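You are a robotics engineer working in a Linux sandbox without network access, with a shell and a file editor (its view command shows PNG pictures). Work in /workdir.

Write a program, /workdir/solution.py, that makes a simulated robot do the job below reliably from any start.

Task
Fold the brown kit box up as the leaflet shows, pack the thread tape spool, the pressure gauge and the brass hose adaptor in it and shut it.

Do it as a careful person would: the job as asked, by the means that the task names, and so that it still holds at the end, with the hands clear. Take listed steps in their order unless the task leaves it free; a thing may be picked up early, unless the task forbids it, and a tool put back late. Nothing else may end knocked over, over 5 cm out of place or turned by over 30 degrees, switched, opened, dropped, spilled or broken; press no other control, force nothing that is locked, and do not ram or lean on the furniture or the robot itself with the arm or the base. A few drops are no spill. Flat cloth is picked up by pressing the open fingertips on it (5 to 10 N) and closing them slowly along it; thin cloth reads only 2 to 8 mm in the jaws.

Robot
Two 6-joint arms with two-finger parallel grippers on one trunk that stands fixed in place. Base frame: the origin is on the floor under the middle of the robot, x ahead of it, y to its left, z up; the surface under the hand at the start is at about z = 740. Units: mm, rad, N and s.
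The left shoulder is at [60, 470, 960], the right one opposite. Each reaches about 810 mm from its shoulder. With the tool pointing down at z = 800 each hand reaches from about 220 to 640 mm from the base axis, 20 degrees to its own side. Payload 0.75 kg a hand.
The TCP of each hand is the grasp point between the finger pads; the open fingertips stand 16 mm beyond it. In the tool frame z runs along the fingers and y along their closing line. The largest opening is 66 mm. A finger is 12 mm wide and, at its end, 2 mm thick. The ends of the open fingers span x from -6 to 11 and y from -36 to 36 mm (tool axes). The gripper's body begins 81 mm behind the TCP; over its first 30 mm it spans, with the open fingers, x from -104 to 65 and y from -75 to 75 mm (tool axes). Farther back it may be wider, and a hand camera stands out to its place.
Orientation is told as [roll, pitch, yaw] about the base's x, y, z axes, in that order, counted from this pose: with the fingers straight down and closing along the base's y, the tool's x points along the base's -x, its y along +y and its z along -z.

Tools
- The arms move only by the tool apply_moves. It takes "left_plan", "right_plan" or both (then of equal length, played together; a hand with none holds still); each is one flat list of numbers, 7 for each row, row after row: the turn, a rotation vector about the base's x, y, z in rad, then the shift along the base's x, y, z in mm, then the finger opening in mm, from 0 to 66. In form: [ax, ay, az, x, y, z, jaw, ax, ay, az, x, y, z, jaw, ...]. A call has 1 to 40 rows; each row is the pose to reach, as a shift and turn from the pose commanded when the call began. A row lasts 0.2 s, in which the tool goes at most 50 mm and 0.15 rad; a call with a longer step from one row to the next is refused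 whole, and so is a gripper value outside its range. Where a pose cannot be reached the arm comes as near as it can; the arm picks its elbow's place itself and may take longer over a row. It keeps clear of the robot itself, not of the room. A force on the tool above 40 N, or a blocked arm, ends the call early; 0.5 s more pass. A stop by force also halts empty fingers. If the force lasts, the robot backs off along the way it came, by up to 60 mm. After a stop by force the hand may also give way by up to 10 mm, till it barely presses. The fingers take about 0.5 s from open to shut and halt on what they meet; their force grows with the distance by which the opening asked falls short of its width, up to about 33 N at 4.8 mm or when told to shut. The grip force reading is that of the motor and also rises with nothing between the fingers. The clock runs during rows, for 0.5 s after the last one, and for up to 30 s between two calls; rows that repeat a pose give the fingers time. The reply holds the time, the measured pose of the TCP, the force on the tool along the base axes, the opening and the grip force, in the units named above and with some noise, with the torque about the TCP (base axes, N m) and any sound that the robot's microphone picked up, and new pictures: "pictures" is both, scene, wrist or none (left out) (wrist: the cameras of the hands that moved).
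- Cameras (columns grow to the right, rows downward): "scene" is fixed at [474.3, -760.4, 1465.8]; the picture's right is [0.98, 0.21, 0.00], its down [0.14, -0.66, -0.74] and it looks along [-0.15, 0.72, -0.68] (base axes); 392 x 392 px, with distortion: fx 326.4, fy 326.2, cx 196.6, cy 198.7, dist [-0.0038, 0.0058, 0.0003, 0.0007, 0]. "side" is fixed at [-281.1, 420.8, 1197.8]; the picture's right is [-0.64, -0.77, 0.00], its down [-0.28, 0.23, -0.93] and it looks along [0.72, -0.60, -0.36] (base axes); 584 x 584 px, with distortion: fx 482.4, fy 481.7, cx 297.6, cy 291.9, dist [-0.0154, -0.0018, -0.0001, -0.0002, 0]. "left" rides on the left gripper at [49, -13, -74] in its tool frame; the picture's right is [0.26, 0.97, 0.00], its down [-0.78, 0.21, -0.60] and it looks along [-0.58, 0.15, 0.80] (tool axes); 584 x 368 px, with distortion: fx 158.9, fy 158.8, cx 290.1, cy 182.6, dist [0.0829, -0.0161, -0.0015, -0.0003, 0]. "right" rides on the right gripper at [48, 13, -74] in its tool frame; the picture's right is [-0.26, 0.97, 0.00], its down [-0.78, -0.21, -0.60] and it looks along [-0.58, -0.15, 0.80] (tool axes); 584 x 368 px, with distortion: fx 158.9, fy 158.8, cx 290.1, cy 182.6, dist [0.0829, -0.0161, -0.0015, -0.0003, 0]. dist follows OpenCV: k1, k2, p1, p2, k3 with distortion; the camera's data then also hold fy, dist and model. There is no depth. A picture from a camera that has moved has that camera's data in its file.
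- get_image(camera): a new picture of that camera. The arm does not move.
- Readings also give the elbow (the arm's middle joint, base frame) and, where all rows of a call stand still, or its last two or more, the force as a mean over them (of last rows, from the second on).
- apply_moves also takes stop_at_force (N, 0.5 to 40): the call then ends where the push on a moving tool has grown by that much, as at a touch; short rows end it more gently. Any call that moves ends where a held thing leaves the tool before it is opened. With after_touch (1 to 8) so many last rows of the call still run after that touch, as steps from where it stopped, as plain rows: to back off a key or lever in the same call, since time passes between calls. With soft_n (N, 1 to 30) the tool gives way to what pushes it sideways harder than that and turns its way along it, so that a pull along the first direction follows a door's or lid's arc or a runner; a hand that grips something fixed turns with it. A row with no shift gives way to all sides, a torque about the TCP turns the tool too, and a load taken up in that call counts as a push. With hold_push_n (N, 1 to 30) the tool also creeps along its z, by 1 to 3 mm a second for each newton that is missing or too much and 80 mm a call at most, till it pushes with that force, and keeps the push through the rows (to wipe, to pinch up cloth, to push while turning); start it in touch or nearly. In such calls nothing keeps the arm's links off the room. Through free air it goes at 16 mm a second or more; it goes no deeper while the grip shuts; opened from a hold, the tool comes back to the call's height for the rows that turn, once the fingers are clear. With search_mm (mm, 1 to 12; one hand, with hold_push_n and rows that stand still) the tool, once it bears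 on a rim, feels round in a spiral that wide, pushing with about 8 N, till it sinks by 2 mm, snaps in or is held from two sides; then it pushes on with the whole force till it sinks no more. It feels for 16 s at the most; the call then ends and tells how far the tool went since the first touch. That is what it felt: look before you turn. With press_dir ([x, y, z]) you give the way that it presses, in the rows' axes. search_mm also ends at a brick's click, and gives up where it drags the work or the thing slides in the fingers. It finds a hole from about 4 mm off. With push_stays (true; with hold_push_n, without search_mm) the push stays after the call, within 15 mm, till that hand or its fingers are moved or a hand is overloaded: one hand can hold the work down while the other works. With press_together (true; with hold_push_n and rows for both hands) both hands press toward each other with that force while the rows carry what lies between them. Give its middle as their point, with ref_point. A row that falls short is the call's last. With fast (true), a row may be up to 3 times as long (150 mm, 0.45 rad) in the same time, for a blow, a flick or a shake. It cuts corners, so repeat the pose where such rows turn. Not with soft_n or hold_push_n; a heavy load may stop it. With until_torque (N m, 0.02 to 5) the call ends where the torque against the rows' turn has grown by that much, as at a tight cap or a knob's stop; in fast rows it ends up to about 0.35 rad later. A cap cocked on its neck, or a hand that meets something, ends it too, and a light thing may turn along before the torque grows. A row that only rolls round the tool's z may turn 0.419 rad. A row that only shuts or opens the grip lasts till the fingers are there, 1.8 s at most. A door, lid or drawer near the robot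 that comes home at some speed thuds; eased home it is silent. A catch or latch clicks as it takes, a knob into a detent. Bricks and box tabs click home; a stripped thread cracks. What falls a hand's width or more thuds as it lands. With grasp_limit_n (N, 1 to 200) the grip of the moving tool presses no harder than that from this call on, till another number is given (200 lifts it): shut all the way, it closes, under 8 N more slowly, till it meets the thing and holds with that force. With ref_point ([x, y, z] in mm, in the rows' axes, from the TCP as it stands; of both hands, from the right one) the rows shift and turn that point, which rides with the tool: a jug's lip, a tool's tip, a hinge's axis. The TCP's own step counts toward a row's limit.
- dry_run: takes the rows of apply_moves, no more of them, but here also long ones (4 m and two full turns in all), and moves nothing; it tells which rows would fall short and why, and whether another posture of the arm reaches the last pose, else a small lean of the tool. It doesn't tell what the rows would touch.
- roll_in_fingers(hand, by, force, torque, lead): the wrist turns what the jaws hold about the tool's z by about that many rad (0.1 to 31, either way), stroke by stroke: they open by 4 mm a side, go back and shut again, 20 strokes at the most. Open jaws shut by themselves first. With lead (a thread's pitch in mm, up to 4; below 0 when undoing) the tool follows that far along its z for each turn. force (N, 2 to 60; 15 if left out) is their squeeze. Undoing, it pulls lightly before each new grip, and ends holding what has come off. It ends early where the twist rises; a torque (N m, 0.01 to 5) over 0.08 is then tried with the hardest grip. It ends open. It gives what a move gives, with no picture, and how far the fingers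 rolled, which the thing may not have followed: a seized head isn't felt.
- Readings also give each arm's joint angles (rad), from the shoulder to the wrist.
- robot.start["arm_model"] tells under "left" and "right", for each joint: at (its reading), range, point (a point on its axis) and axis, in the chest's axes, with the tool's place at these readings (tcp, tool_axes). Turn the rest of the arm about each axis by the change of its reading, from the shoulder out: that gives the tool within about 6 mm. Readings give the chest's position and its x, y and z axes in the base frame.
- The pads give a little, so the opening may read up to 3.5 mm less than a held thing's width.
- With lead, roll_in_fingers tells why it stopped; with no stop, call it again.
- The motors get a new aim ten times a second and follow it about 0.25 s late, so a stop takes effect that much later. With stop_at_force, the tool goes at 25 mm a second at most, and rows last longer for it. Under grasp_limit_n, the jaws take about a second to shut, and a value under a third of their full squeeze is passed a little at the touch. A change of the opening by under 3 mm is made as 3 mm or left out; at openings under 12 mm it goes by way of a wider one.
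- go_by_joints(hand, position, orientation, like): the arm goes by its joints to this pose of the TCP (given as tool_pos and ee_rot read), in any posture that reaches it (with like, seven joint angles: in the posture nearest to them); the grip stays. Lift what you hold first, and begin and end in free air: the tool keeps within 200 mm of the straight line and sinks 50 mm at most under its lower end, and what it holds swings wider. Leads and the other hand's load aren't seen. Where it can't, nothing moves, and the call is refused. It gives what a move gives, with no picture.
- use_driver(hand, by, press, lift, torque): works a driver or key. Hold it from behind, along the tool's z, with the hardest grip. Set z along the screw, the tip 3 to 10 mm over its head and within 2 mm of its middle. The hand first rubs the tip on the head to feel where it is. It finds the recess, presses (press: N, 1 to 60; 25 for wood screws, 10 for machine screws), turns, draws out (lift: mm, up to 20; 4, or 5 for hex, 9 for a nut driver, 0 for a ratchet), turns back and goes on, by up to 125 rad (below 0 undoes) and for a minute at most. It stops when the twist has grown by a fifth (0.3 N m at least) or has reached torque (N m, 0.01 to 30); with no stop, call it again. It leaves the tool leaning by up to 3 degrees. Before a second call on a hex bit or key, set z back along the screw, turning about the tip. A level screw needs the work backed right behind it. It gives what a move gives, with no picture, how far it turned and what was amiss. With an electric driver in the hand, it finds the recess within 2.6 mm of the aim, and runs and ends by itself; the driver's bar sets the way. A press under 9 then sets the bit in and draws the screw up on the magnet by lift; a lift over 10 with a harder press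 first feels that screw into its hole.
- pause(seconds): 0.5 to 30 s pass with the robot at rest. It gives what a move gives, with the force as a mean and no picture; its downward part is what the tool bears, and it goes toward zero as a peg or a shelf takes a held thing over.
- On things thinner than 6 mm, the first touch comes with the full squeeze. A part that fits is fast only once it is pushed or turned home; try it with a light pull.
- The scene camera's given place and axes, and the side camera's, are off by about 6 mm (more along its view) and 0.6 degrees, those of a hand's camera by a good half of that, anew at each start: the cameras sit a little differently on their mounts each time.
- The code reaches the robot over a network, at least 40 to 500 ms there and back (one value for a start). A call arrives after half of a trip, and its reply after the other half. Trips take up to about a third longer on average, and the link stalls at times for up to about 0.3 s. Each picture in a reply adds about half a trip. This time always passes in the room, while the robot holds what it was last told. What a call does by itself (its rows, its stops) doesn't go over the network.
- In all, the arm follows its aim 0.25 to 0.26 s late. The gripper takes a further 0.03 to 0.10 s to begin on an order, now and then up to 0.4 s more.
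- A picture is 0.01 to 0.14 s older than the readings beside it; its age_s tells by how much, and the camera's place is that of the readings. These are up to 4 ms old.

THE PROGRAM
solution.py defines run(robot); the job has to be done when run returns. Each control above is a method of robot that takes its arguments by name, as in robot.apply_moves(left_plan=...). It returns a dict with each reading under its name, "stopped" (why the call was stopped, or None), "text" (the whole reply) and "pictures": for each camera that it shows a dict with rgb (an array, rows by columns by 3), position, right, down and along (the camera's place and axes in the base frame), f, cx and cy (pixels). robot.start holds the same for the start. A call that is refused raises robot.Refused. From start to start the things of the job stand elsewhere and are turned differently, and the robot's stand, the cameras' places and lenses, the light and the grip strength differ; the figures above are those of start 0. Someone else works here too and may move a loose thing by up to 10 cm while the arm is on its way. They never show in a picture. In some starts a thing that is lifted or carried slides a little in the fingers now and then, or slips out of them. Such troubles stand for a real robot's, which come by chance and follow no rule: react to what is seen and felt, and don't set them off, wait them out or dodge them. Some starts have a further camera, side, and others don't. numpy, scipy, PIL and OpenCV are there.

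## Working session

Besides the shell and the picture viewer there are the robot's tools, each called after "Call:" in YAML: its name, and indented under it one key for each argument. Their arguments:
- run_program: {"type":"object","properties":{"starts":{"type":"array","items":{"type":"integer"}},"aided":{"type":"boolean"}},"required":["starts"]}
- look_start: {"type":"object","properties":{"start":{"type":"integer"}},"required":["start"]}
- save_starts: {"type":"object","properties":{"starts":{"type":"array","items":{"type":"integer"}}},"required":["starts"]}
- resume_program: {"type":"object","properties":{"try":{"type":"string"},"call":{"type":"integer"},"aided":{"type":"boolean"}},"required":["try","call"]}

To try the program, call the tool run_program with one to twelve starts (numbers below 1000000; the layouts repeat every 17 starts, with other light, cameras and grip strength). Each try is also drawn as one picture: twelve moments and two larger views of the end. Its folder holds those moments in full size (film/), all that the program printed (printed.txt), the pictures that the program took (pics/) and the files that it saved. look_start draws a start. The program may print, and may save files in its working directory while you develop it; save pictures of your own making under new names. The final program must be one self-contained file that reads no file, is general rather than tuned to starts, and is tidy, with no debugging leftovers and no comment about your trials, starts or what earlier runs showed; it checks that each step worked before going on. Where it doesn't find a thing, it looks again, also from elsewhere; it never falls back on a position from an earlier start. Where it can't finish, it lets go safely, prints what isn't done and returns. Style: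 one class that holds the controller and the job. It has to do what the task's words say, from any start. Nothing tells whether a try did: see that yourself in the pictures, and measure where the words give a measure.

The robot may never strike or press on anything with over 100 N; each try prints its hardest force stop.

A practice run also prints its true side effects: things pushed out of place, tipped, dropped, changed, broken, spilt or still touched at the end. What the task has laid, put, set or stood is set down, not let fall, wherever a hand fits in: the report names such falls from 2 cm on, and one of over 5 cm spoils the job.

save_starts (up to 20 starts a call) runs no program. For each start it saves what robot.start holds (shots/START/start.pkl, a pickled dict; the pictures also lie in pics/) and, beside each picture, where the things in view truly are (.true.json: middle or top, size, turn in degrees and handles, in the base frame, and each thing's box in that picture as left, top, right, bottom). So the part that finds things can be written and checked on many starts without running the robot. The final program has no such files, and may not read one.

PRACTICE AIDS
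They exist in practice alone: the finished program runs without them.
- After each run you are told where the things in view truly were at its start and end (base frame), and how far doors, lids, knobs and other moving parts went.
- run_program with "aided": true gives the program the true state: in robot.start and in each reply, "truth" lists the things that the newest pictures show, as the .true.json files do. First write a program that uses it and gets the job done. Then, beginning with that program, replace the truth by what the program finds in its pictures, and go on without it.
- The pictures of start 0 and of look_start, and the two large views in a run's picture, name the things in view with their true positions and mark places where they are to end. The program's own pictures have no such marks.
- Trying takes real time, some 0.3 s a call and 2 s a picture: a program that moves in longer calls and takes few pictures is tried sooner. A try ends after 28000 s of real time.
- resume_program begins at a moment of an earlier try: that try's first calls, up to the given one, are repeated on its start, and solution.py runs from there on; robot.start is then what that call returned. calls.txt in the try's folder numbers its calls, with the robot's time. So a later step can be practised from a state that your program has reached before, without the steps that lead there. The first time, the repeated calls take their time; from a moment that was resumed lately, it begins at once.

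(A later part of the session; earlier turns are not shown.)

```bash
cd /workdir; cat part_plan.py
```

```text
    # ---- keeping clear --------------------------------------------------------------------

    def balls(self, hand, axes, tip, jaw):
        """The centres and radii of balls that fill hand and forearm, for any array of poses."""
        centres, radii = hand_balls(axes, tip, jaw)
        elbow, wrist = (p[..., None, :] for p in self.arm_pose(hand, self.joints_for(hand, axes, tip))[2:])
        return np.concatenate([centres, wrist + (elbow - wrist) * np.array([[.2], [.4], [.65]])], -2), np.r_[radii, 42, 42, 36]

    def body(self, hand):
        """The balls of a hand where it now is, as rows of x, y, z, radius."""
        centres, radii = self.balls(hand, *self.pose(hand), self.jaw[hand])
        return np.c_[centres, radii]

    def swept(self, hand, ways, index):
        """The balls of a hand at all poses of one way of a track."""
        centres, radii = self.balls(hand, ways.axes[index], ways.tips[index], ways.jaw)
        return np.c_[centres.reshape(-1, 3), np.tile(radii, len(centres))]

    def strained(self, hand, ways, index):
        """The balls of a hand where it is commanded to be while it pushes: the soft joints have to lead."""
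        q = self.joints_for(hand, ways.axes[index, 0], ways.tips[index, 0])
        return self.balls(hand, *self.pose(hand, q + ways.push @ self.jacobian(hand, q)[..., :3, :] / STIFF), ways.jaw)

    def part_balls(self, name):
        radius, height = PARTS[name][:2]
        points = ring(radius - 9, height - 10, 8)
        if name == 'gauge':
            points = np.r_[points, ring(STEM - 9, height - 10, 1 if np.isfinite(self.parts[name][2]) else 12)]
        return balls_at(placed(points, np.nan_to_num(self.parts[name])), 10)

    def scenery(self, without=(), folds=None):
        """Balls on what stands up from the table: the box's panels, the parts and the leaflet."""
        points, _, _, owner = self.rim(self.frames(folds), 14)
        kept = (points[:, 2] > TABLE + 8) & ~np.isin(np.array(NAMES)[owner], list(without))
        return np.vstack([balls_at(points[kept], 2), balls_at(self.obstacles[:0 if 'leaflet' in without else None], 10),
                          *[self.part_balls(name) for name in self.parts if name not in without]])

    @staticmethod
    def gap(centres, radii, others):
        if not len(others):
            return np.full(centres.shape[:-2], 1e3)
        centres = (centres - others[0, :3]).astype(np.float32)
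        spots = (others[:, :3] - others[0, :3]).astype(np.float32)
        square = (centres ** 2).sum(-1)[..., None] + (spots ** 2).sum(1) - 2 * centres @ spots.T
        return ((np.sqrt(np.maximum(square, 0)) - others[:, 3].astype(np.float32)).min(-1) - radii).min(-1)

    @staticmethod
    def for_fingers(ways, scenery):
        """A track in which the ways are disliked that bring a finger near the scenery."""
        x, y, z = np.moveaxis((scenery[:, :3] - ways.tips[..., None, :]) @ ways.axes, -1, 0)
        y, up = abs(y) - ways.jaw / 2, np.clip(-z, 0, 100)
        gap = (np.max([y - 2 - .42 * up, -y - 3, x - 5 - .2 * up, -x - 5 - .36 * up, z], 0) - scenery[:, 3]).min((1, 2), initial=1e3)
        return ways._replace(dislike=np.where(gap < -3, np.inf, ways.dislike + (np.maximum(12 - gap, 0) / 7) ** 2))

    def room(self, centres, radii, arms, scenery, touching=False):
        """The least gap to the table, the robot's plate, another arm and the scenery, which the fingers may be touching."""
        palm = 2 * len(FINGER_BALLS)
        first = palm if touching else 0
        plate = np.hypot(np.maximum(centres[..., 0] - PLATE[0], 0), np.maximum(centres[..., 2] - PLATE[1], 0)) - radii
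        return np.min([(centres[..., palm:, 2] - radii[palm:]).min(-1) - TABLE, plate.min(-1),
                       self.gap(centres, radii, arms) - self.arm_gap,
                       self.gap(centres[..., first:, :], radii[first:], scenery) + 6 * touching], 0)

    def effort(self, hand, ways):
        """What each way of a track costs the arm's joints; infinite where it can't be followed."""
        q = self.joints_for(hand, ways.axes, ways.tips)
        margin = np.minimum(q - Q_LOW - [0, 0, .48, 0, 0, 0], Q_HIGH - q).min(-2) / [1, .35, .8, 1, .9, 1.3]
        wrist = ways.tips - ways.axes[..., 2] * 218
        able = ((margin.min(-1) > .13) & (abs(np.diff(q, axis=-2, prepend=q[..., :1, :])).max((-1, -2)) < 1.5)
                & ((wrist[..., 0] > PLATE[0] + 40) | (wrist[..., 2] > PLATE[1] + 40)).all(-1))
        cost = ((np.maximum(.5 - margin, 0) ** 2).sum(-1) * 20 + .15 * abs(q[..., 0, :] - self.aim[hand]).max(-1)
                + 4 * likeness(q, self.mishaps[hand]).max(-1))
        return np.where(able, cost + ways.dislike, np.inf)

    def choose(self, hand, ways, scenery, arms=(), limit=np.inf):
        """The cost and the index of the best way of a track; None for the index if none costs less than the limit."""
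        off_table = ((ways.tips[..., 2] < TABLE + 8) & (self.inside_table(ways.tips) < 20)).any(1) & ways.push.any()
        effort = np.where(off_table, np.inf, self.effort(hand, ways))
        order, best = effort.argsort()[:600], (limit, None)
        for some in np.array_split(order, len(order) // 20 + 1):
            if effort[some[0]] >= best[0]:
                break
            centres, radii = self.balls(hand, ways.axes[some], ways.tips[some], ways.jaw)
            near = np.concatenate([centres[:, :centres.shape[1] - ways.alone], self.strained(hand, ways, some)[0][:, None]], 1)
            room = np.minimum(self.room(centres, radii, (), scenery, ways.touching).min(1),
                              self.gap(near, radii, arms).min(1) - self.arm_gap)
            cost = np.where(room < 3, np.inf, effort[some] + (np.maximum(25 - room, 0) / 15) ** 2)
            if cost.min() < best[0]:
                best = cost.min(), int(some[cost.argmin()])
        return best

    def choose_hand(self, ways, scenery, hands=HANDS, limit=np.inf):
        """The cost, the hand and the index of the best way of a track for either hand."""
        best = limit, None, None
        for hand in hands:
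            cost, index = self.choose(hand, ways, scenery, (), best[0])
            if index is not None:
                best = cost, hand, index
        return best

    def plan_team(self, work, helper, hands=HANDS, limit=np.inf):
        """The cost, the working hand and the ways (its own, the other hand's) to do two tracks side by side."""
        scenery, best = self.scenery([*PARTS, *work.takes]), (limit, None, None, None)
        if helper is None:
            return (*self.choose_hand(work, scenery, hands, limit), None)
        for hand in hands:
            team = ((hand, work), (OTHER[hand], helper))
            least = [self.choose(*member, scenery, (), best[0])[0] for member in team]
            for first, tries in ((0, 4), (1, 2)):
                leader, ways = team[first]
                for _ in range(tries):
                    cost, index = self.choose(leader, ways, scenery, (), best[0])
                    if cost + least[1 - first] >= best[0]:
                        break
                    arms = np.r_[self.swept(leader, in_company(ways), index), np.c_[self.strained(leader, ways, index)]]
                    extra, other = self.choose(*team[1 - first], scenery, arms, best[0] - cost)
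                    if other is not None:
                        best = (cost + extra, hand, *((index, other) if first == 0 else (other, index)))
                    ways = ways._replace(dislike=np.where(np.arange(len(ways.dislike)) == index, np.inf, ways.dislike))
        return best

    def footprint(self, places):
        """Points on the outlines of the box's panels when it stands at some places."""
        axes, origin = self.box()
        return placed((self.rim(self.frames(), 22)[0] - origin) @ axes + HALF * Z, places)

    def awkward(self, places):
        """What it costs to have the box at some places, given the table's edges, the robot and the leaflet."""
        points = self.footprint(places)
        base = self.inside_table(placed(np.c_[PANELS['base'][3], np.zeros(4)], places)).min(1)
        overhang = np.maximum(-self.inside_table(points), 0).max(1)
        under = np.maximum(np.where(points[..., 2] > TABLE + 10, PLATE[0] + 25, PLATE[0] - 50) - points[..., 0], 0).max(1)
        gap = self.gap(points, 0, balls_at(self.obstacles[self.obstacles[:, 2] < TABLE + 30], 0))
        return (overhang / 50) ** 2 + (under / 30) ** 2 + (np.maximum(20 - base, 0) / 12) ** 2 + (np.maximum(45 - gap, 0) / 12) ** 2

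    def unhandy(self, places):
        """What it costs, once it is time to pack, that the lid lies between the box and the parts."""
        ways = [unit(self.parts[name][:2] - places[:, :2]) for name in self.parts if name not in self.packed]
        behind = sum(np.maximum((way * about(2, places[:, 2])[:, :2, 1]).sum(1), 0) ** 2 for way in ways)
        return 2.5 * behind * (min(self.folds()['wing+'], self.folds()['wing-']) > 80 and not self.packed) + np.zeros(len(places))

    def bother(self, name):
        """What it costs to have a part in the way."""
        return 0 if name in self.packed else 30 if name in self.stuck else 1

    def in_the_way(self, zone):
        """The parts on the table that touch some balls."""
        return [name for name in self.parts
                if name not in self.packed and self.gap(self.part_balls(name)[:, :3], 10, zone) < 0]

    def zone(self, team, places=()):
        """Balls on the room that some hands (hand, track, index) need, and the box at some places."""
        return np.vstack([balls_at(self.footprint(np.reshape(places, (-1, 3))), 22),
                          *[self.swept(*member) + [0, 0, 0, 14] for member in team if member[2] is not None]])

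    def holding(self, spots, work=None):
        """The ways to press the card down with the shut fingers at one of some spots (x, y, dislike), as help for a track."""
        against, stages = (np.zeros(3), ()) if work is None else (work.push, work.stages)
        usable = STANCES[:, 2] % 60 == 0
        pairs = grid(range(len(spots)), np.flatnonzero(usable)).astype(int)
        spots = np.array(spots, float)[pairs[:, 0]]
        tips = placed(spots * [1, 1, 0], self.place())[:, None] + np.array([[3], [62]]) * Z
        axes, card = self.box()[0] @ STANCE_AXES[pairs[:, 1]], self.scenery([*PARTS, 'leaflet']) + [0, 0, 0, 3]
        centres, radii = hand_balls(axes, tips[:, 0], 0)
        palm = 2 * len(FINGER_BALLS)
        room = np.minimum(self.gap(centres[:, palm:], radii[palm:], card), (centres[..., 2] - radii)[:, palm:].min(1) - TABLE)
        for folds in stages:
            room = np.minimum(room, self.gap(centres, radii, self.scenery({*NAMES, *PARTS, 'leaflet'} - set(folds), folds)) + 4)
        dislike = spots[:, 2] + (STANCES[pairs[:, 1], 1] / 60) ** 2 + np.where(room < 9, np.inf, (np.maximum(22 - room, 0) / 9) ** 2)
        return self.for_fingers(track(axes, tips, 0, dislike)._replace(push=-BRACE * against - 18 * Z), card)

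    def handles(self):
        """The ways to take hold of the box: by a side that stands, else by pressing on the flat card."""
        options = [(end, y, lean, flip) for end in '+-' if 70 < self.folds()['side' + end] < 110
                   for y in (-25, -5, 20) for lean in range(-45, 46, 15) for flip in (1, -1)]
        if not options:
            return self.holding([(0, 20, 0), (0, -35, .2), (0, 175, 1)])
        frames, axes, tips = self.frames(), [], []
        for end, y, lean, flip in options:
            sign, (panel, origin) = int(end + '1'), frames['side' + end][:2]
            axes.append(panel @ about(2, np.radians(lean)) @ np.c_[Y * flip * -sign, Z * flip, -sign * X])
            tips.append(origin + panel @ [sign * 117.5, y, 0] + np.array([[0], [50]]) * Z)
        ways = track(np.array(axes), tips, 34, np.array([(lean / 70) ** 2 for _, _, lean, _ in options]))
        return self.for_fingers(ways, self.scenery(('side+', 'side-')))

    def grasps(self, name, place, yaws, leans=(0,)):
        """The ways to have a part that stands at a place between the jaws: down at it, and above it."""
        radius, height = PARTS[name][:2]
        yaw, lean = grid(yaws, np.radians(leans)).T
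        axes = about(2, place[2] + yaw - np.pi / 2) @ about(1, lean) @ DOWN
        boxed = self.in_box(place)
        tips = (np.r_[place[:2], TABLE + height / 2 + 2 * HALF * boxed]
                + axes[:, :, 2] * ((height / 2 - 4 - 5 * abs(np.sin(lean))) / np.cos(lean))[:, None])
        return track(axes, tips[:, None] + np.array([[0], [70]]) * Z, min(66, 2 * radius + 26 - 18 * boxed), (lean / .5) ** 2)

    def in_box(self, place):
        return bool((abs(self.in_frame(place)[:2]) < (80, 62)).all())

    def plan_shift(self, handles, start, goal, limit=np.inf):
        """The cost, the hand, the track and its index for taking the box from place to place by one of its handles."""
        steps = [carried(handles, self.place(), place) for place in np.linspace(start, goal, 3)]
        ways = handles._replace(axes=np.concatenate([s.axes for s in steps], 1), tips=np.concatenate([s.tips for s in steps], 1))
        cost, hand, index = self.choose_hand(ways, balls_at(self.obstacles, 10), HANDS, limit)
        return cost, hand, ways, index

    def box_map(self, handles):
        """A grid of places for the box, what it costs to get to and to be at each, and the place before it on the way."""
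        start = self.place()
        ticks = [s + 31 * np.arange(min(0, (low - s) // 31), max(0, (high - s) // 31) + 1)
                 for s, low, high in zip(start, (335, -240), (585, 320))]
        ticks.append(start[2] + np.arange(24 if handles.jaw else 1) * np.pi / 12)
        places, shape = grid(*ticks), [len(t) for t in ticks]
        awkward, points = self.awkward(places), self.footprint(places)
        few = self.some_ways(handles, 40)
        grip = np.min([self.effort(hand, carried(few, start, places)).min(1) for hand in HANDS], 0)
        crowd = sum(self.bother(name) * (self.gap(points, 22, balls_at(np.r_[place[:2], TABLE], PARTS[name][0])) < 0)
                    for name, place in self.parts.items())
        toll = 1 + 2 * awkward + np.minimum(grip, 50) / 4 + crowd
        cells, links = grid(*map(range, shape)).astype(int), []
        for step in grid(*[(-1, 0, 1)] * 3).astype(int):
            near = np.flatnonzero(((cells + step >= 0) & (cells + step < shape))[:, :2].all(1))
            far = np.ravel_multi_index((cells[near] + step).T, shape, 'wrap')
            links.append((np.linalg.norm(step * [.1, .1, .15]) * (toll[near] + toll[far]) / 2, near, far))
        lengths, near, far = np.concatenate(links, 1)
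        graph = coo_matrix((lengths, (near.astype(int), far.astype(int))), shape=(len(places),) * 2)
        way, before = dijkstra(graph, indices=abs(places - start).sum(1).argmin(), return_predecessors=True)
        return places, way + (way > 0) + awkward + self.unhandy(places), before

    @staticmethod
    def some_ways(ways, count, usable=True):
        """A sample of the ways of a track, at their first pose only."""
        order = np.random.default_rng(0).permutation(np.flatnonzero(np.isfinite(ways.dislike) & usable))[:count]
        return track(ways.axes[order, :1], ways.tips[order, :1], ways.jaw, ways.dislike[order])

    def team_costs(self, work, helper, hands, places):
        """A quick guess at what two tracks side by side cost with the box at each of many places."""
        def clash(others):
            centres, radii = hand_balls(others.axes[:, 0], others.tips[:, 0], others.jaw)
            gaps = np.array([self.gap(centres[:, 9:], radii[9:], np.c_[c[:, 9:].reshape(-1, 3), np.tile(radii[9:], len(c))])
                             for c in hand_balls(*in_company(work)[:3])[0]])
            return np.where(gaps < self.arm_gap + 3, np.inf, (np.maximum(40 - gaps, 0) / 25) ** 2)

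        if helper is not None:
            helper = self.some_ways(helper, 1500)
            helper = self.some_ways(helper, 300, np.isfinite(clash(helper)).mean(0) > .2)
            clashes = clash(helper)
        costs = np.full(len(places), np.inf)
        for hand in hands:
            own = self.effort(hand, carried(work, self.place(), places))
            able = own.min(1) < 12
            if helper is not None and able.any():
                other = self.effort(OTHER[hand], carried(helper, self.place(), places[able]))
                own[able] += np.array([(other + row).min(1, initial=np.inf) for row in clashes]).T * .8
            costs[able] = np.minimum(costs[able], own[able].min(1))
        return costs

    def legs(self, handles, path):
        """Split a path of places into straight moves that one hand each can make: (start, goal, hand, track, index)."""
        out = []
        while len(path) > 1:
            for i in range(len(path) - 1, 0, -1):
                if self.awkward(np.linspace(path[0], path[i], 9)).max() < self.awkward(path[:i + 1]).max() + .5:
                    _, *mover = self.plan_shift(handles, path[0], path[i], 7 if i > 1 else np.inf)
                    if mover[0]:
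                        break
            else:
                return []
            out.append((path[0], path[i], *mover))
            path = path[i:]
        return out

    def better_place(self, work, helper, hands, limit):
        """Where the box should go for a step, if that and the way there cost less than a limit.

        Gives the cost, the places to move it to one after the other, and the room that all this needs.
        """
        start, handles = self.place(), self.handles()
        places, cost, before = self.box_map(handles)
        bound = np.full(len(places), np.inf)
        near = (cost < min(limit, 40)) & (before >= 0)
        if near.any():
            bound[near] = cost[near] + self.team_costs(work, helper, hands, places[near])
        best = limit, [], None
        for count, i in enumerate(bound.argsort()):
            if bound[i] >= best[0] or count > (25 if best[1] else 250):
                break
            there = [ways and carried(ways, start, places[i]) for ways in (work, helper)]
            self.state[SLOT['box']] = places[i]
            total, hand, *indices = self.plan_team(*there, hands, best[0] - cost[i])
            self.state[SLOT['box']] = start
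            if hand:
                path = [i]
                while before[path[0]] >= 0:
                    path.insert(0, before[path[0]])
                legs = self.legs(handles, np.c_[places[path, :2], np.unwrap(places[path, 2])])
                if legs:
                    zone = self.zone([*zip((hand, OTHER[hand]), there, indices), *[leg[2:] for leg in legs]],
                                     [np.linspace(*leg[:2], 12) for leg in legs])
                    total += cost[i] + .5 * (len(legs) - 1) + .7 * sum(map(self.bother, self.in_the_way(zone)))
                    if total < best[0]:
                        best = total, [leg[1] for leg in legs], zone
        self.note('place', start, best[:2], count)
        return best

    def joint_line(self, hand, a, b):
        """Rows on the straight line between two postures."""
        tools, tcps = self.arm_pose(hand, np.linspace(a, b, 9))[:2]
        swings = np.linalg.norm(turn_of(tools[1:] @ np.swapaxes(tools[:-1], 1, 2)), axis=1)
        count = 8 * max(np.linalg.norm(np.diff(tcps, axis=0), axis=1).max() / 36, swings.max() / .125)
        return np.linspace(a, b, int(count) + 2)[1:]

    def route(self, hand, axes, tip, jaw):
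        """Rows that lead through free air to a pose, over and around what is in the way; None if there are none."""
        arms, scenery = self.body(OTHER[hand]), self.scenery()

        def room(q):
            tools, tips = self.pose(hand, q)
            return np.minimum(self.room(*self.balls(hand, tools, tips, jaw), arms, scenery), tips[:, 2] - TABLE - 10), tips

        ends = [self.pose(hand, self.aim[hand]), (axes, tip)]
        shifts = [Z * 40, Z * 90, Z * 160, *(about(2, np.arange(6) * np.pi / 3) @ [90, 0, 70])]
        poses = ends + [self.parking(hand)] + [(a, p + s) for a, p in ends for s in shifts + [a[:, 2] * -60]]
        stops = np.array([self.joints_for(hand, *pose) for pose in poses])
        able = ((stops > Q_LOW) & (stops < Q_HIGH)).all(1)
        if not able[1]:
            return None
        able[0] = True
        stops = stops[able]
        at_ends, places = room(stops[:2])
        cost, lines = np.linalg.norm(stops - stops[:, None], axis=2) * 5 + 1, {}
        while True:
            before, legs, node = dijkstra(cost, indices=0, return_predecessors=True)[1], [], 1
            while node > 0:
                legs.insert(0, (before[node], node))
                node = before[node]
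            if node < 0:
                return None
            if all(leg in lines for leg in legs):
                return np.concatenate([lines[leg] for leg in legs])
            for leg in set(legs) - set(lines):
                lines[leg] = self.joint_line(hand, *stops[list(leg)])
                gaps, tips = room(lines[leg])
                wanted = np.minimum(22, (at_ends - 2 + .25 * np.linalg.norm(tips[:, None] - places, axis=2)).min(1))
                short = (wanted - gaps).clip(0).max()
                blocked = (gaps < np.minimum(wanted, 6) - 4).any()
                cost[leg] = np.inf if blocked else len(lines[leg]) + 1 + short ** 2 / 4

    def travel(self, hand, axes, tip, jaw, **how):
        rows = self.route(hand, axes, tip, max(jaw, self.jaw[hand]))
        if rows is None:
            raise RuntimeError(f'no free way for the {hand} hand')
        self.play({hand: [(q, jaw, np.zeros(3)) for q in rows]}, **how)

    @staticmethod
    def parking(hand):
        side = 1 if hand == 'left' else -1
        return leaning(-45 * side, 10, -45 * side), np.array([320.0, 350 * side, TABLE + 210])

    def viewpoints(self, hand, keys, ranges, sight, known):
        """Poses from which a hand's camera sees some points, best along a line of sight and unlike known postures."""
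        eye = self.mount[hand][1]
        axes = np.tile(STANCE_AXES, (len(ranges), 1, 1))
        far = np.repeat(ranges, len(STANCE_AXES))
        tips = keys.mean(0) - apply(axes, eye + unit(np.array([-.1, 0, 1])) * far[:, None])
        rays = (keys - (tips + axes @ eye)[:, None]) @ axes
        seen = (abs(rays[..., 0] / rays[..., 2] + .11) < .31) & (abs(rays[..., 1] / rays[..., 2]) < 1.2)
        dislike = (5 * (1 - seen.mean(1)) + far / 200 + 8 * (1 - axes[:, :, 2] @ sight)
                   + 4 * likeness(self.joints_for(hand, axes, tips), known))
        return track(axes, tips[:, None], 0, np.where(tips[:, 2] > TABLE + 70, dislike, np.inf), False)
```

```bash
cd /workdir; sed -n 1,420p part_job.py
```

```text
    # ---- small steps ----------------------------------------------------------------------

    def spot(self, name, point, folds=None):
        """A point of the flat blank as it lies in the room, with its panel's outward way and face normal."""
        axes, origin = self.frames(folds)[name][:2]
        return origin + axes @ np.r_[point, 0], axes @ np.r_[PANELS[name][2], 0], axes[:, 2]

    def at(self, x, y, z):
        axes, origin = self.box()
        return origin + axes @ [x, y, z]

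    def in_room(self, place):
        """Where a place (x, y, yaw) in the box frame lies in the room."""
        return np.r_[self.at(*place[:2], 0)[:2], self.place()[2] + place[2]]

    def in_frame(self, place):
        offset = place - self.place()
        return np.r_[offset[:2] @ self.box()[0][:2, :2], offset[2]]

    @staticmethod
    def finger_skin(axes, jaw=0.0, sides=(1, -1)):
        """Points on the edges of the fingers' last 40 mm, from the middle of the fingertips."""
        ring = np.linspace(FINGER_END, np.roll(FINGER_END, -1, 0), 4)[:-1].reshape(-1, 3)
        edges = FINGER_END + (FINGER_UP - FINGER_END) * np.linspace(0, 4 / 3, 21)[:, None, None]
        one = np.r_[ring, edges.reshape(-1, 3)] + Y * jaw / 2
        return np.concatenate([one * [1, side, 1] for side in sides]) @ np.swapaxes(axes, -1, -2)

    def behind(self, name, point, folds, skin, side=1):
        """Where the end of a finger with this skin goes to touch a panel near a point, from under or (-1) over it."""
        axes, origin = self.frames(folds)[name][:2]
        corners = np.array(PANELS[name][3], float)
        normals = unit((np.roll(corners, -1, 0) - corners)[:, ::-1] * [1, -1])
        local = skin @ axes
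        over = ((local[:, :2] + point) @ normals.T < (corners * normals).sum(1) + 1).all(1)
        return origin + axes @ np.r_[point, -side * (HALF + (side * local[over, 2]).max(initial=0))]

    def count(self, name):
        """Count a try at something; gives the number of earlier ones."""
        self.tries[name] += 1
        return self.tries[name] - 1

    def park(self, hand):
        self.let_go(hand)
        if np.linalg.norm(self.pose(hand)[1] - self.parking(hand)[1]) > 30:
            self.travel(hand, *self.parking(hand), self.jaw[hand])

    def let_go(self, hand):
        if hand == self.holder:
            self.holder = None
            tip = self.pose(hand)[1]
            self.move(hand, [(None, tip + 3 * Z, None, np.zeros(3))], free=False, rest=0)
            self.move(hand, [(None, tip + 65 * Z)])
            self.loosen(2, .01)

    def go(self, hand, axes, tip, jaw, zone=np.zeros((0, 4))):
        """Travel to a pose, with the other hand out of a zone and out of the way if it is idle; gives a shot from there."""
        other = OTHER[hand]
        if other != self.holder:
            centres, radii = self.balls(hand, axes, tip, jaw)
            body = self.body(other)
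            if self.gap(body[:, :3], body[:, 3], np.r_[zone, np.c_[centres, radii]]) < 25 or self.route(hand, axes, tip, jaw) is None:
                self.park(other)
        self.travel(hand, axes, tip, jaw, pictures='wrist')
        return self.shot(hand, self.reading)

    def approach(self, hand, axes, tip, jaw, *zone):
        self.watch_box([self.go(hand, axes, tip, jaw, *zone)])

    def look_at(self, keys, known, ranges=(210, 290), sight=-Z, hands=HANDS):
        """A shot of some points by the hand that has the best view; known lists the postures used, and grows."""
        best = np.inf, None
        for hand in hands:
            ways = self.viewpoints(hand, keys, ranges, sight, [q for h, q in known if h == hand])
            cost, index = self.choose(hand, ways, self.scenery(), (), best[0])
            if index is not None:
                best = cost, hand, ways.axes[index, 0], ways.tips[index, 0]
        if best[1] is None:
            raise RuntimeError('no hand gets a view')
        shot = self.go(*best[1:], 0, balls_at(np.linspace(keys.mean(0), best[3], 5), 30))
        known.append((best[1], self.aim[best[1]]))
        return shot

    def refit_box(self, shots):
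        """Fit the box to some shots; where they deny it, look for it further off. Gives whether it is where it was."""
        state, doubt, place = self.state.copy(), self.doubt.copy(), self.place()
        self.fit(shots)
        borne, denied = self.evidence(shots)
        self.note('watch', borne, denied, self.place() - place)
        if borne > 30 and denied < .3 * borne:
            return True
        self.state, self.doubt = state, doubt
        shots = shots + [self.shot(camera) for camera in self.fixed]
        _, staying = self.find_box(shots, place, (0, 0, 0), (14, 14, .08))
        there, agreement = self.find_box(shots, place, (130, 130, .65), (14, 14, .08))
        self.note('search', staying, agreement, there - place)
        if agreement > max(.3, staying * 1.15 + .05):
            self.believe(there)
        self.fit(shots)
        borne, denied = self.evidence(shots)
        if denied > 2 * borne + 30:
            raise RuntimeError('the box is not to be seen')
        return np.linalg.norm((self.place() - place) * [1, 1, 150]) < 25

    def watch_box(self, shots):
        stayed = self.refit_box(shots)
        self.parts.update({name: self.in_room(place) for name, place in self.packed.items()})
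        if not stayed:
            raise RuntimeError('the box has moved')

    def inspect(self, name, angles, along=(), sight=None):
        """Let go of the box, look at a panel and measure its crease; gives the angle."""
        self.let_go(self.holder or 'left')
        known = []
        for _ in range(3):
            points, _, _, owner = self.rim(self.frames(), 14)
            _, out, face = self.spot(name, (0, 0), {name: 90})
            shot = self.look_at(points[np.isin(np.array(NAMES)[owner], (name, PANELS[name][0], *along))], known,
                                sight=unit(-out - (.45 if 'wing' in name else .1) * face) if sight is None else sight)
            self.loosen(4, .03)
            self.watch_box([shot])
            if self.measure([shot], name, angles, along):
                break
        else:
            if np.subtract(*self.evidence([shot], names=(name, *along))) < 1:
                raise RuntimeError(f'the {name} cannot be made out')
        self.probe(shot['camera'], 'inspected ' + name, False)
        return self.folds()[name]

    def recognise(self, states, favour, span):
        """Look at the box, within a span of its y, from both ends; gives whether it is in the first of some states.

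        That state is favoured by so many pixels. The creases are left as they are seen.
        """
        self.let_go(self.holder or 'left')
        known, scores = [], np.eye(len(states))[0] * favour
        for sight in ((1, 0, -1), (-1, 0, -1)):
            corners = np.array([self.at(*corner) for corner in grid((-80, 80), span, (0, 80))])
            shot = self.look_at(corners, known, (260, 330), unit(self.box()[0] @ sight))
            self.loosen(4, .03)
            scores = self.likeliest(shot, states, scores)
            self.note('state', states[scores.argmax()], np.sort(scores)[:-4:-1], {k: self.true_folds().get(k) for k in states[0]})
            self.watch_box([shot])
        return scores.argmax() == 0

    def stands(self, name):
        """Whether a side, an ear, a wing or the flap is seen to stand as it should."""
        if name not in OVERFOLDS:
            return self.inspect(name, np.arange(-45, 130, 5.0)) > 72
        ears = [ear for ear in HINGES if PANELS[ear][0] == name]
        angle = self.inspect(name, np.arange(0, 130, 5.0), ears)
        for ear in ears:
            self.expect(ear, np.interp(angle, (83, 96), (0, -46)), 7)
        return angle > OVERFOLDS[name].least

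    def hold(self, hand, axes, tip, force, push=np.zeros(3), *zone):
        """Press the card down with the shut fingers, coming in against a push so that the joints' friction resists it."""
        skin, start = self.finger_skin(axes), self.box()
        low, spot = skin[skin[:, 2].argmin()], ((tip - start[1]) @ start[0])[:2]
        self.approach(hand, axes, self.at(*spot, 65) - low, 0, *zone)
        touch = self.at(*spot, HALF) - low
        self.move(hand, [(None, touch + 10 * Z + 5 * unit(push))])
        self.holder = hand
        self.move(hand, [(None, touch), (None, touch, None, -force * Z)], 5, free=False)
        self.loosen(3, .015)

    def station(self, work, helper, hands, enough):
        """The cost of a step, where to move the box for it, the room needed, and the team for where the box now is."""
        cost, hand, *indices = self.plan_team(work, helper, hands)
        zone = self.zone(zip((hand, OTHER[hand]), (work, helper), indices)) if hand else np.zeros((0, 4))
        here = self.place()[None]
        cost += (self.awkward(here) + self.unhandy(here))[0] + .7 * sum(map(self.bother, self.in_the_way(zone)))
        self.note('team', cost, hand, indices)
        better = self.better_place(work, helper, hands, cost - .3) if cost > enough else None
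        return (*(better if better and better[1] else (cost, [], zone)), hand, indices)

    def team_up(self, work, helper, hands=HANDS, enough=2.5):
        """Get the box to where two hands can follow two tracks well, and the parts out of their way.

        Gives the working hand, the two tracks as they then lie, and the way chosen from each.
        """
        for _ in range(6):
            start = self.place()
            cost, goals, zone, hand, indices = self.station(work, helper, hands, enough)
            if not np.isfinite(cost):
                break
            if not (goals or self.in_the_way(zone)):
                return hand, work, helper, *indices
            self.clear(zone)
            for goal in goals:
                self.shift_box(goal)
            enough = max(enough, cost)
            work, helper = (ways and carried(ways, start, self.place()) for ways in (work, helper))
        raise RuntimeError('a part of the box is out of reach')

    def hold_for(self, work, spots, force, enough=3):
        """Team up for a track while the other hand holds the card down; gives the hand, its way and that way's axes."""
        hand, work, helper, index, other = self.team_up(work, self.holding(spots, work), HANDS, enough)
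        self.hold(OTHER[hand], helper.axes[other, 0], helper.tips[other, 0], force, work.push)
        return hand, index, work.axes[index, 0]

    def shift_box(self, goal):
        """Slide the box to a place, held by a side or, while it is flat, under the fingertips."""
        start = self.place()
        _, hand, ways, index = self.plan_shift(self.handles(), start, goal)
        if hand is None:
            raise RuntimeError('the box is out of reach')
        zone = self.zone([(hand, ways, index)])
        self.note('shift', hand, start, goal)
        if not ways.jaw:
            self.hold(hand, ways.axes[index, 0], ways.tips[index, 0], 8, np.zeros(3), zone)
            return self.drag(hand, goal)
        self.approach(hand, ways.axes[index, 1], ways.tips[index, 1], ways.jaw, zone)
        path = carried(ways, start, np.linspace(self.place(), goal, 7))
        stops = list(zip(path.axes[:, index, 0], path.tips[:, index, 0]))
        self.move(hand, stops[:1], 12)
        self.move(hand, [(None, None, 10), (None, None, 0), (), ()] + stops[1:], 12, free=False)
        self.state[SLOT['box']] = goal
        self.loosen(5, .05)
        self.move(hand, [(None, None, ways.jaw), (), (), (None, stops[-1][1] + 55 * Z)], 12, pictures='wrist')
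        self.watch_box([self.shot(hand, self.reading)])

    def drag(self, hand, goal):
        for _ in range(4):
            shift = (goal - self.place()) * [1, 1, 0]
            if np.linalg.norm(shift) < 8:
                break
            tip = self.pose(hand)[1] * [1, 1, 0] + self.pose(hand, self.aim[hand])[1] * Z
            shift *= min(1, 120 / np.linalg.norm(shift))
            if not np.isfinite(self.effort(hand, track(self.pose(hand)[0][None], [tip + shift], 0, 0))[0]):
                break
            self.move(hand, [(None, tip, None, unit(shift) * 3 - 8 * Z), (None, tip + shift), (None, None, None, -8 * Z)],
                      12, free=False, pictures='wrist')
            shots = [self.shot(hand, self.reading)] + [self.shot(camera) for camera in self.fixed]
            self.believe(self.find_box(shots, self.place() + (self.pose(hand)[1] - tip) * [.85, .85, 0], (40, 40, .2), (10, 10, .05))[0])
            self.fit(shots)
            self.probe(hand, 'dragged', False)
        self.let_go(hand)

    # ---- the parts ------------------------------------------------------------------------

    def spot_part(self, name, shots, middle=(450, 0), span=(280, 640), least=.55):
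        """Look for a part within a span of a middle; gives whether it was found."""
        place, _ = self.find_part(name, shots, np.array(middle), span, 6)
        place, agreement = self.find_part(name, shots, place, (8, 8), 2)
        self.note('part', name, place, agreement, len(shots), self.true_part(name))
        if agreement > least:
            if np.isnan(place[2]) and np.hypot(*(place - self.parts.get(name, place))[:2]) < 25:
                place[2] = self.parts.get(name, place)[2]
            self.parts[name] = place
        return agreement > least

    def seek_part(self, name):
        """Find a part anew: near where it was, else all over the table until two views agree."""
        def look(place):
            return self.look_at(placed(ring(80, 0), np.r_[place[:2], 0]), known, (290, 380))

        shots, known = [self.shot(camera) for camera in self.fixed], []
        if name in self.parts:
            if self.spot_part(name, shots, self.parts[name], (18, 18), .65):
                return
            shots.append(look(self.parts[name]))
            if self.spot_part(name, shots[-1:], self.parts[name], (130, 130), .65):
                return
        for place in (self.place(), (400, -250), (560, -100), (560, 150), (350, -450), (350, 350), (300, 0)):
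            if self.spot_part(name, shots, least=1.1):
                return
            shots.append(look(place))
        if not self.spot_part(name, shots):
            raise RuntimeError(f'the {name} is not to be seen')

    def pick(self, name, yaws, leans, hands):
        """Take hold of a part, looking at it again from above and from close by."""
        for _ in range(5):
            place = np.nan_to_num(self.parts[name])
            ways = self.for_fingers(self.grasps(name, place, yaws, leans), self.scenery([name]))
            _, hand, index = self.choose_hand(ways, self.scenery(PARTS), hands)
            if hand is None:
                raise RuntimeError(f'the {name} is out of reach')
            shot = self.go(hand, ways.axes[index, 1], ways.tips[index, 1], 66, self.swept(hand, ways, index))
            if not self.spot_part(name, [shot], place, (130, 130)):
                self.seek_part(name)
                continue
            change = (self.parts[name] - place) * [1, 1, name == 'gauge']
            if not (np.hypot(*change[:2]) < 25 and abs(wrap(change[2])) < .35):
                continue
            ways, place = carried(ways, place, place + change), self.parts[name]
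            self.move(hand, [(ways.axes[index, 0], ways.tips[index, 0] + 32 * Z, ways.jaw)], 15, pictures='wrist')
            if self.spot_part(name, [self.shot(hand, self.reading)], place, (10, 10)):
                break
        else:
            raise RuntimeError(f'the {name} does not stay in view')
        tip = ways.tips[index, 0] + np.r_[(self.parts[name] - place)[:2], 0]
        self.move(hand, [(None, tip + 28 * Z), (None, tip)], 8)
        self.move(hand, [(None, None, 0)], free=False, rest=4)
        self.probe(hand, 'gripped', False)
        if not self.grips(hand, name):
            raise RuntimeError(f'the {name} is not in the jaws')
        self.carrier = hand

    def grips(self, hand, name):
        return abs(self.reading[hand + '_opening'] - PARTS[name][2]) < 8

    def carry_path(self, name, hand, axes, tip):
        """The poses that take a part to above a pose, as low and as straight as what stands between allows."""
        tools, line = self.pose(hand, np.linspace(self.aim[hand], self.joints_for(hand, axes, tip), 31))
        across = unit(np.cross(Z, line[-1] - line[0]))
        bends = [line[[10, 20]] + across * aside for aside in (0, 35, -35, 70, -70, 110, -110, 160, -160)]
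        bends += [[self.at(x, y, 0), self.at(x, 10, 0)] for x in (-150, 150) for y in (100, 200, 260, 330)]
        tips = np.array([evenly(np.r_[line[:1], bend, line[-1:]] * [1, 1, 0], len(line)) for bend in bends])
        between = np.linalg.norm(tips[:, :, None] - tips[:, None], axis=-1)
        low = self.scenery([name, 'leaflet'])
        far = np.linalg.norm(tips[..., None, :2] - low[:, :2], axis=-1)
        near = far < np.minimum(55, np.maximum(far[:, :1], 38) - 1 + between[:, 0, :, None] / 5)
        need = np.where(near, low[:, 2] + low[:, 3], 0).max(-1, initial=0) + 16
        tips[..., 2] = (need[:, None] - between).max(-1)
        tips = np.concatenate([np.maximum(tips, (-np.inf, -np.inf, TABLE + least)) for least in (28, 50, 72)])
        ways = track(np.broadcast_to(tools, tips.shape + (3,)), tips, 66, 0)
        room = self.room(*self.balls(hand, ways.axes, tips, 66), self.body(OTHER[hand]), self.scenery([name]), True)
        cost = (np.minimum(self.effort(hand, ways), 100) + (np.maximum(32 - room, 0) ** 2).mean(1) / 6 + (tips[..., 2].max(1) - TABLE) / 12
                + np.linalg.norm(np.diff(tips, axis=1), axis=2).sum(1) / 200 + (self.inside_table(tips) < 15).any(1) * 5)
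        self.note('carry', cost.argmin(), cost.min(), tips[cost.argmin(), :, 2].max() - TABLE, room[cost.argmin()].min())
        return list(zip(tools, tips[cost.argmin()]))

    def carry(self, name, hand, axes, tip):
        """Take the part in a hand to above a pose, and go on if it only slides in the fingers; gives a shot from there."""
        self.park(OTHER[hand])
        for tries_left in (2, 1, 0):
            path, before = self.carry_path(name, hand, axes, tip), self.pose(hand)[0]
            try:
                self.move(hand, path[:1], 12, free=False, carrying=True, rest=0)
                self.move(hand, path[1:], 22, free=False, carrying=True, rest=2, pictures='wrist')
                return self.shot(hand, self.reading)
            except RuntimeError:
                if not (tries_left and self.grips(hand, name)):
                    raise
            finally:
                self.parts[name] = np.r_[self.pose(hand)[1][:2], self.parts[name][2] + turn_of(self.pose(hand)[0] @ before.T)[2]]

    def set_down(self, name, hand, axes, tip):
        """Lower the part in a hand until it stands, let go of it and see where it is; gives a shot from above it."""
        self.move(hand, [(axes, np.r_[tip[:2], self.pose(hand, self.aim[hand])[1][2]]), (axes, tip + 5 * Z)], 10, free=False, rest=0)
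        self.move(hand, [(axes, tip), (None, None, None, -3 * Z)], 3, free=False)
        self.probe(hand, 'put', False)
        self.carrier = None
        opening = min(66, max(self.reading[hand + '_opening'], PARTS[name][2]) + 9)
        self.move(hand, [(None, None, opening), (), (), (None, None, None, np.zeros(3)), (None, tip + 25 * Z)], 10, free=False, rest=0)
        self.move(hand, [(None, tip + 75 * Z), (None, None, 66)], rest=2, pictures='wrist')
        shot = self.shot(hand, self.reading)
        if not self.spot_part(name, [shot], tip, (60, 60)):
            self.seek_part(name)
        return shot

    def plan_aside(self, name, hand, pose, zone, taker):
        """The cost of the best spot outside a zone for a part that a hand holds in a pose, and the pose there.

        The spot is to be easy for the hand that is to take the part next, or else far from the middle of the work.
        """
        start = np.r_[self.parts[name][:2], 0]
        spots = grid(np.arange(260, 730, 20), np.arange(-560, 660, 20), [0])
        spots = spots[(self.inside_table(spots) > 45) & (np.linalg.norm((spots - self.place())[:, :2], axis=1) > 100)]
        bearing = np.arctan2(*(np.r_[spots, [start]] - self.shoulder[hand]).T[1::-1])
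        spots[:, 2] = bearing[:-1] - bearing[-1]
        there = carried(track(pose[0][None], [pose[1]], 66, 0), start, spots)
        upright = carried(track(about(2, np.arange(4) * np.pi / 2) @ DOWN, [pose[1]], 66, 0), start, spots)
        ease = {h: np.minimum(self.effort(h, upright).min(1), 5) + np.maximum(
            np.linalg.norm((spots - self.shoulder[h])[:, :2], axis=1) - 540, 0) / 40 + np.maximum(320 - spots[:, 0], 0) / 15 for h in HANDS}
        points = placed(np.array([[0, 0, 10.]]), spots)
        solid = self.gap(points, 0, np.r_[self.scenery([name]), balls_at(self.footprint(self.place()), 0),
                                          balls_at(np.r_[self.obstacles * [1, 1, 0] + TABLE * Z, self.clutter], 45)])
        free, middle = self.gap(points, 0, zone), np.linalg.norm(spots[:, :2] - (430, 50), axis=1)
        cost = (self.effort(hand, there)[:, 0] + (np.maximum(85 - solid, 0) / 20) ** 2
                + (2 * ease[taker] if taker else np.minimum(*ease.values()) + np.maximum(430 - middle, 0) / 50)
                + np.where(free < 42, 12 + ease[OTHER[hand]], (np.maximum(90 - free, 0) / 45) ** 2)
                + np.linalg.norm((spots - start)[:, :2], axis=1) / 500 + (np.maximum(90 - self.inside_table(spots), 0) / 45) ** 2)
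        ways = track(there.axes[:, 0, 0], there.tips[:, 0], 66, np.where(solid > 45, cost, np.inf))
        cost, index = self.choose(hand, ways, self.scenery(PARTS))
        return cost, index is not None and (ways.axes[index, 0], ways.tips[index, 0])

    def set_aside(self, name, zone, taker=None):
        """Move a part out of a zone, to where it can be taken up again."""
        yaws = np.radians([yaw for yaw in range(0, 360, 15) if name != 'gauge' or 45 <= yaw % 180 <= 135])
        options = []
        for hand in HANDS:
            for lean in ((-10, 0, 10), (-20, 20), (-30, 30), (-50, -40, 40, 50)):
                ways = self.for_fingers(self.grasps(name, np.nan_to_num(self.parts[name]), yaws, lean), self.scenery([name]))
                cost, index = self.choose(hand, ways, self.scenery(PARTS))
                if index is not None:
                    options.append((cost + self.plan_aside(name, hand, (ways.axes[index, 0], ways.tips[index, 0]), zone, taker)[0], hand, lean))
        cost, hand, leans = min(options, default=(np.inf, None, None))
        self.stuck.add(name)
        if not np.isfinite(cost):
            raise RuntimeError(f'there is no place for the {name}')
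        self.pick(name, yaws, leans, [hand])
        self.stuck.remove(name)
        held = self.pose(hand, self.aim[hand])
        pose = self.plan_aside(name, hand, held, zone, taker)[1] or held
        self.note('aside', name, hand, cost, self.parts[name], pose[1])
        self.carry(name, hand, *pose)
        self.set_down(name, hand, *pose)

    def clear(self, zone):
        for _ in range(7):
            crowd = self.in_the_way(zone)
            if not crowd:
                return
            self.set_aside(max(crowd, key=lambda name: np.linalg.norm(self.parts[name][:2] - (430, 100))), zone)
        self.stuck.update(crowd)
        raise RuntimeError('the parts are in the way')

    def fetch(self, name):
        """Bring in a part that no hand can take from straight above, while the flat blank leaves room for that."""
        if self.choose_hand(self.takes(name, np.arange(12) * np.pi / 6), self.scenery(PARTS))[1] is None:
            self.set_aside(name, balls_at(self.footprint(self.place()), 70))
        return True

    def berth(self, name):
        return self.in_room(BERTHS[name][0])

    def lies_well(self, name):
        """Whether a part is in the box, clear of the other parts and of where they, the wings and the flap are to go."""
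```

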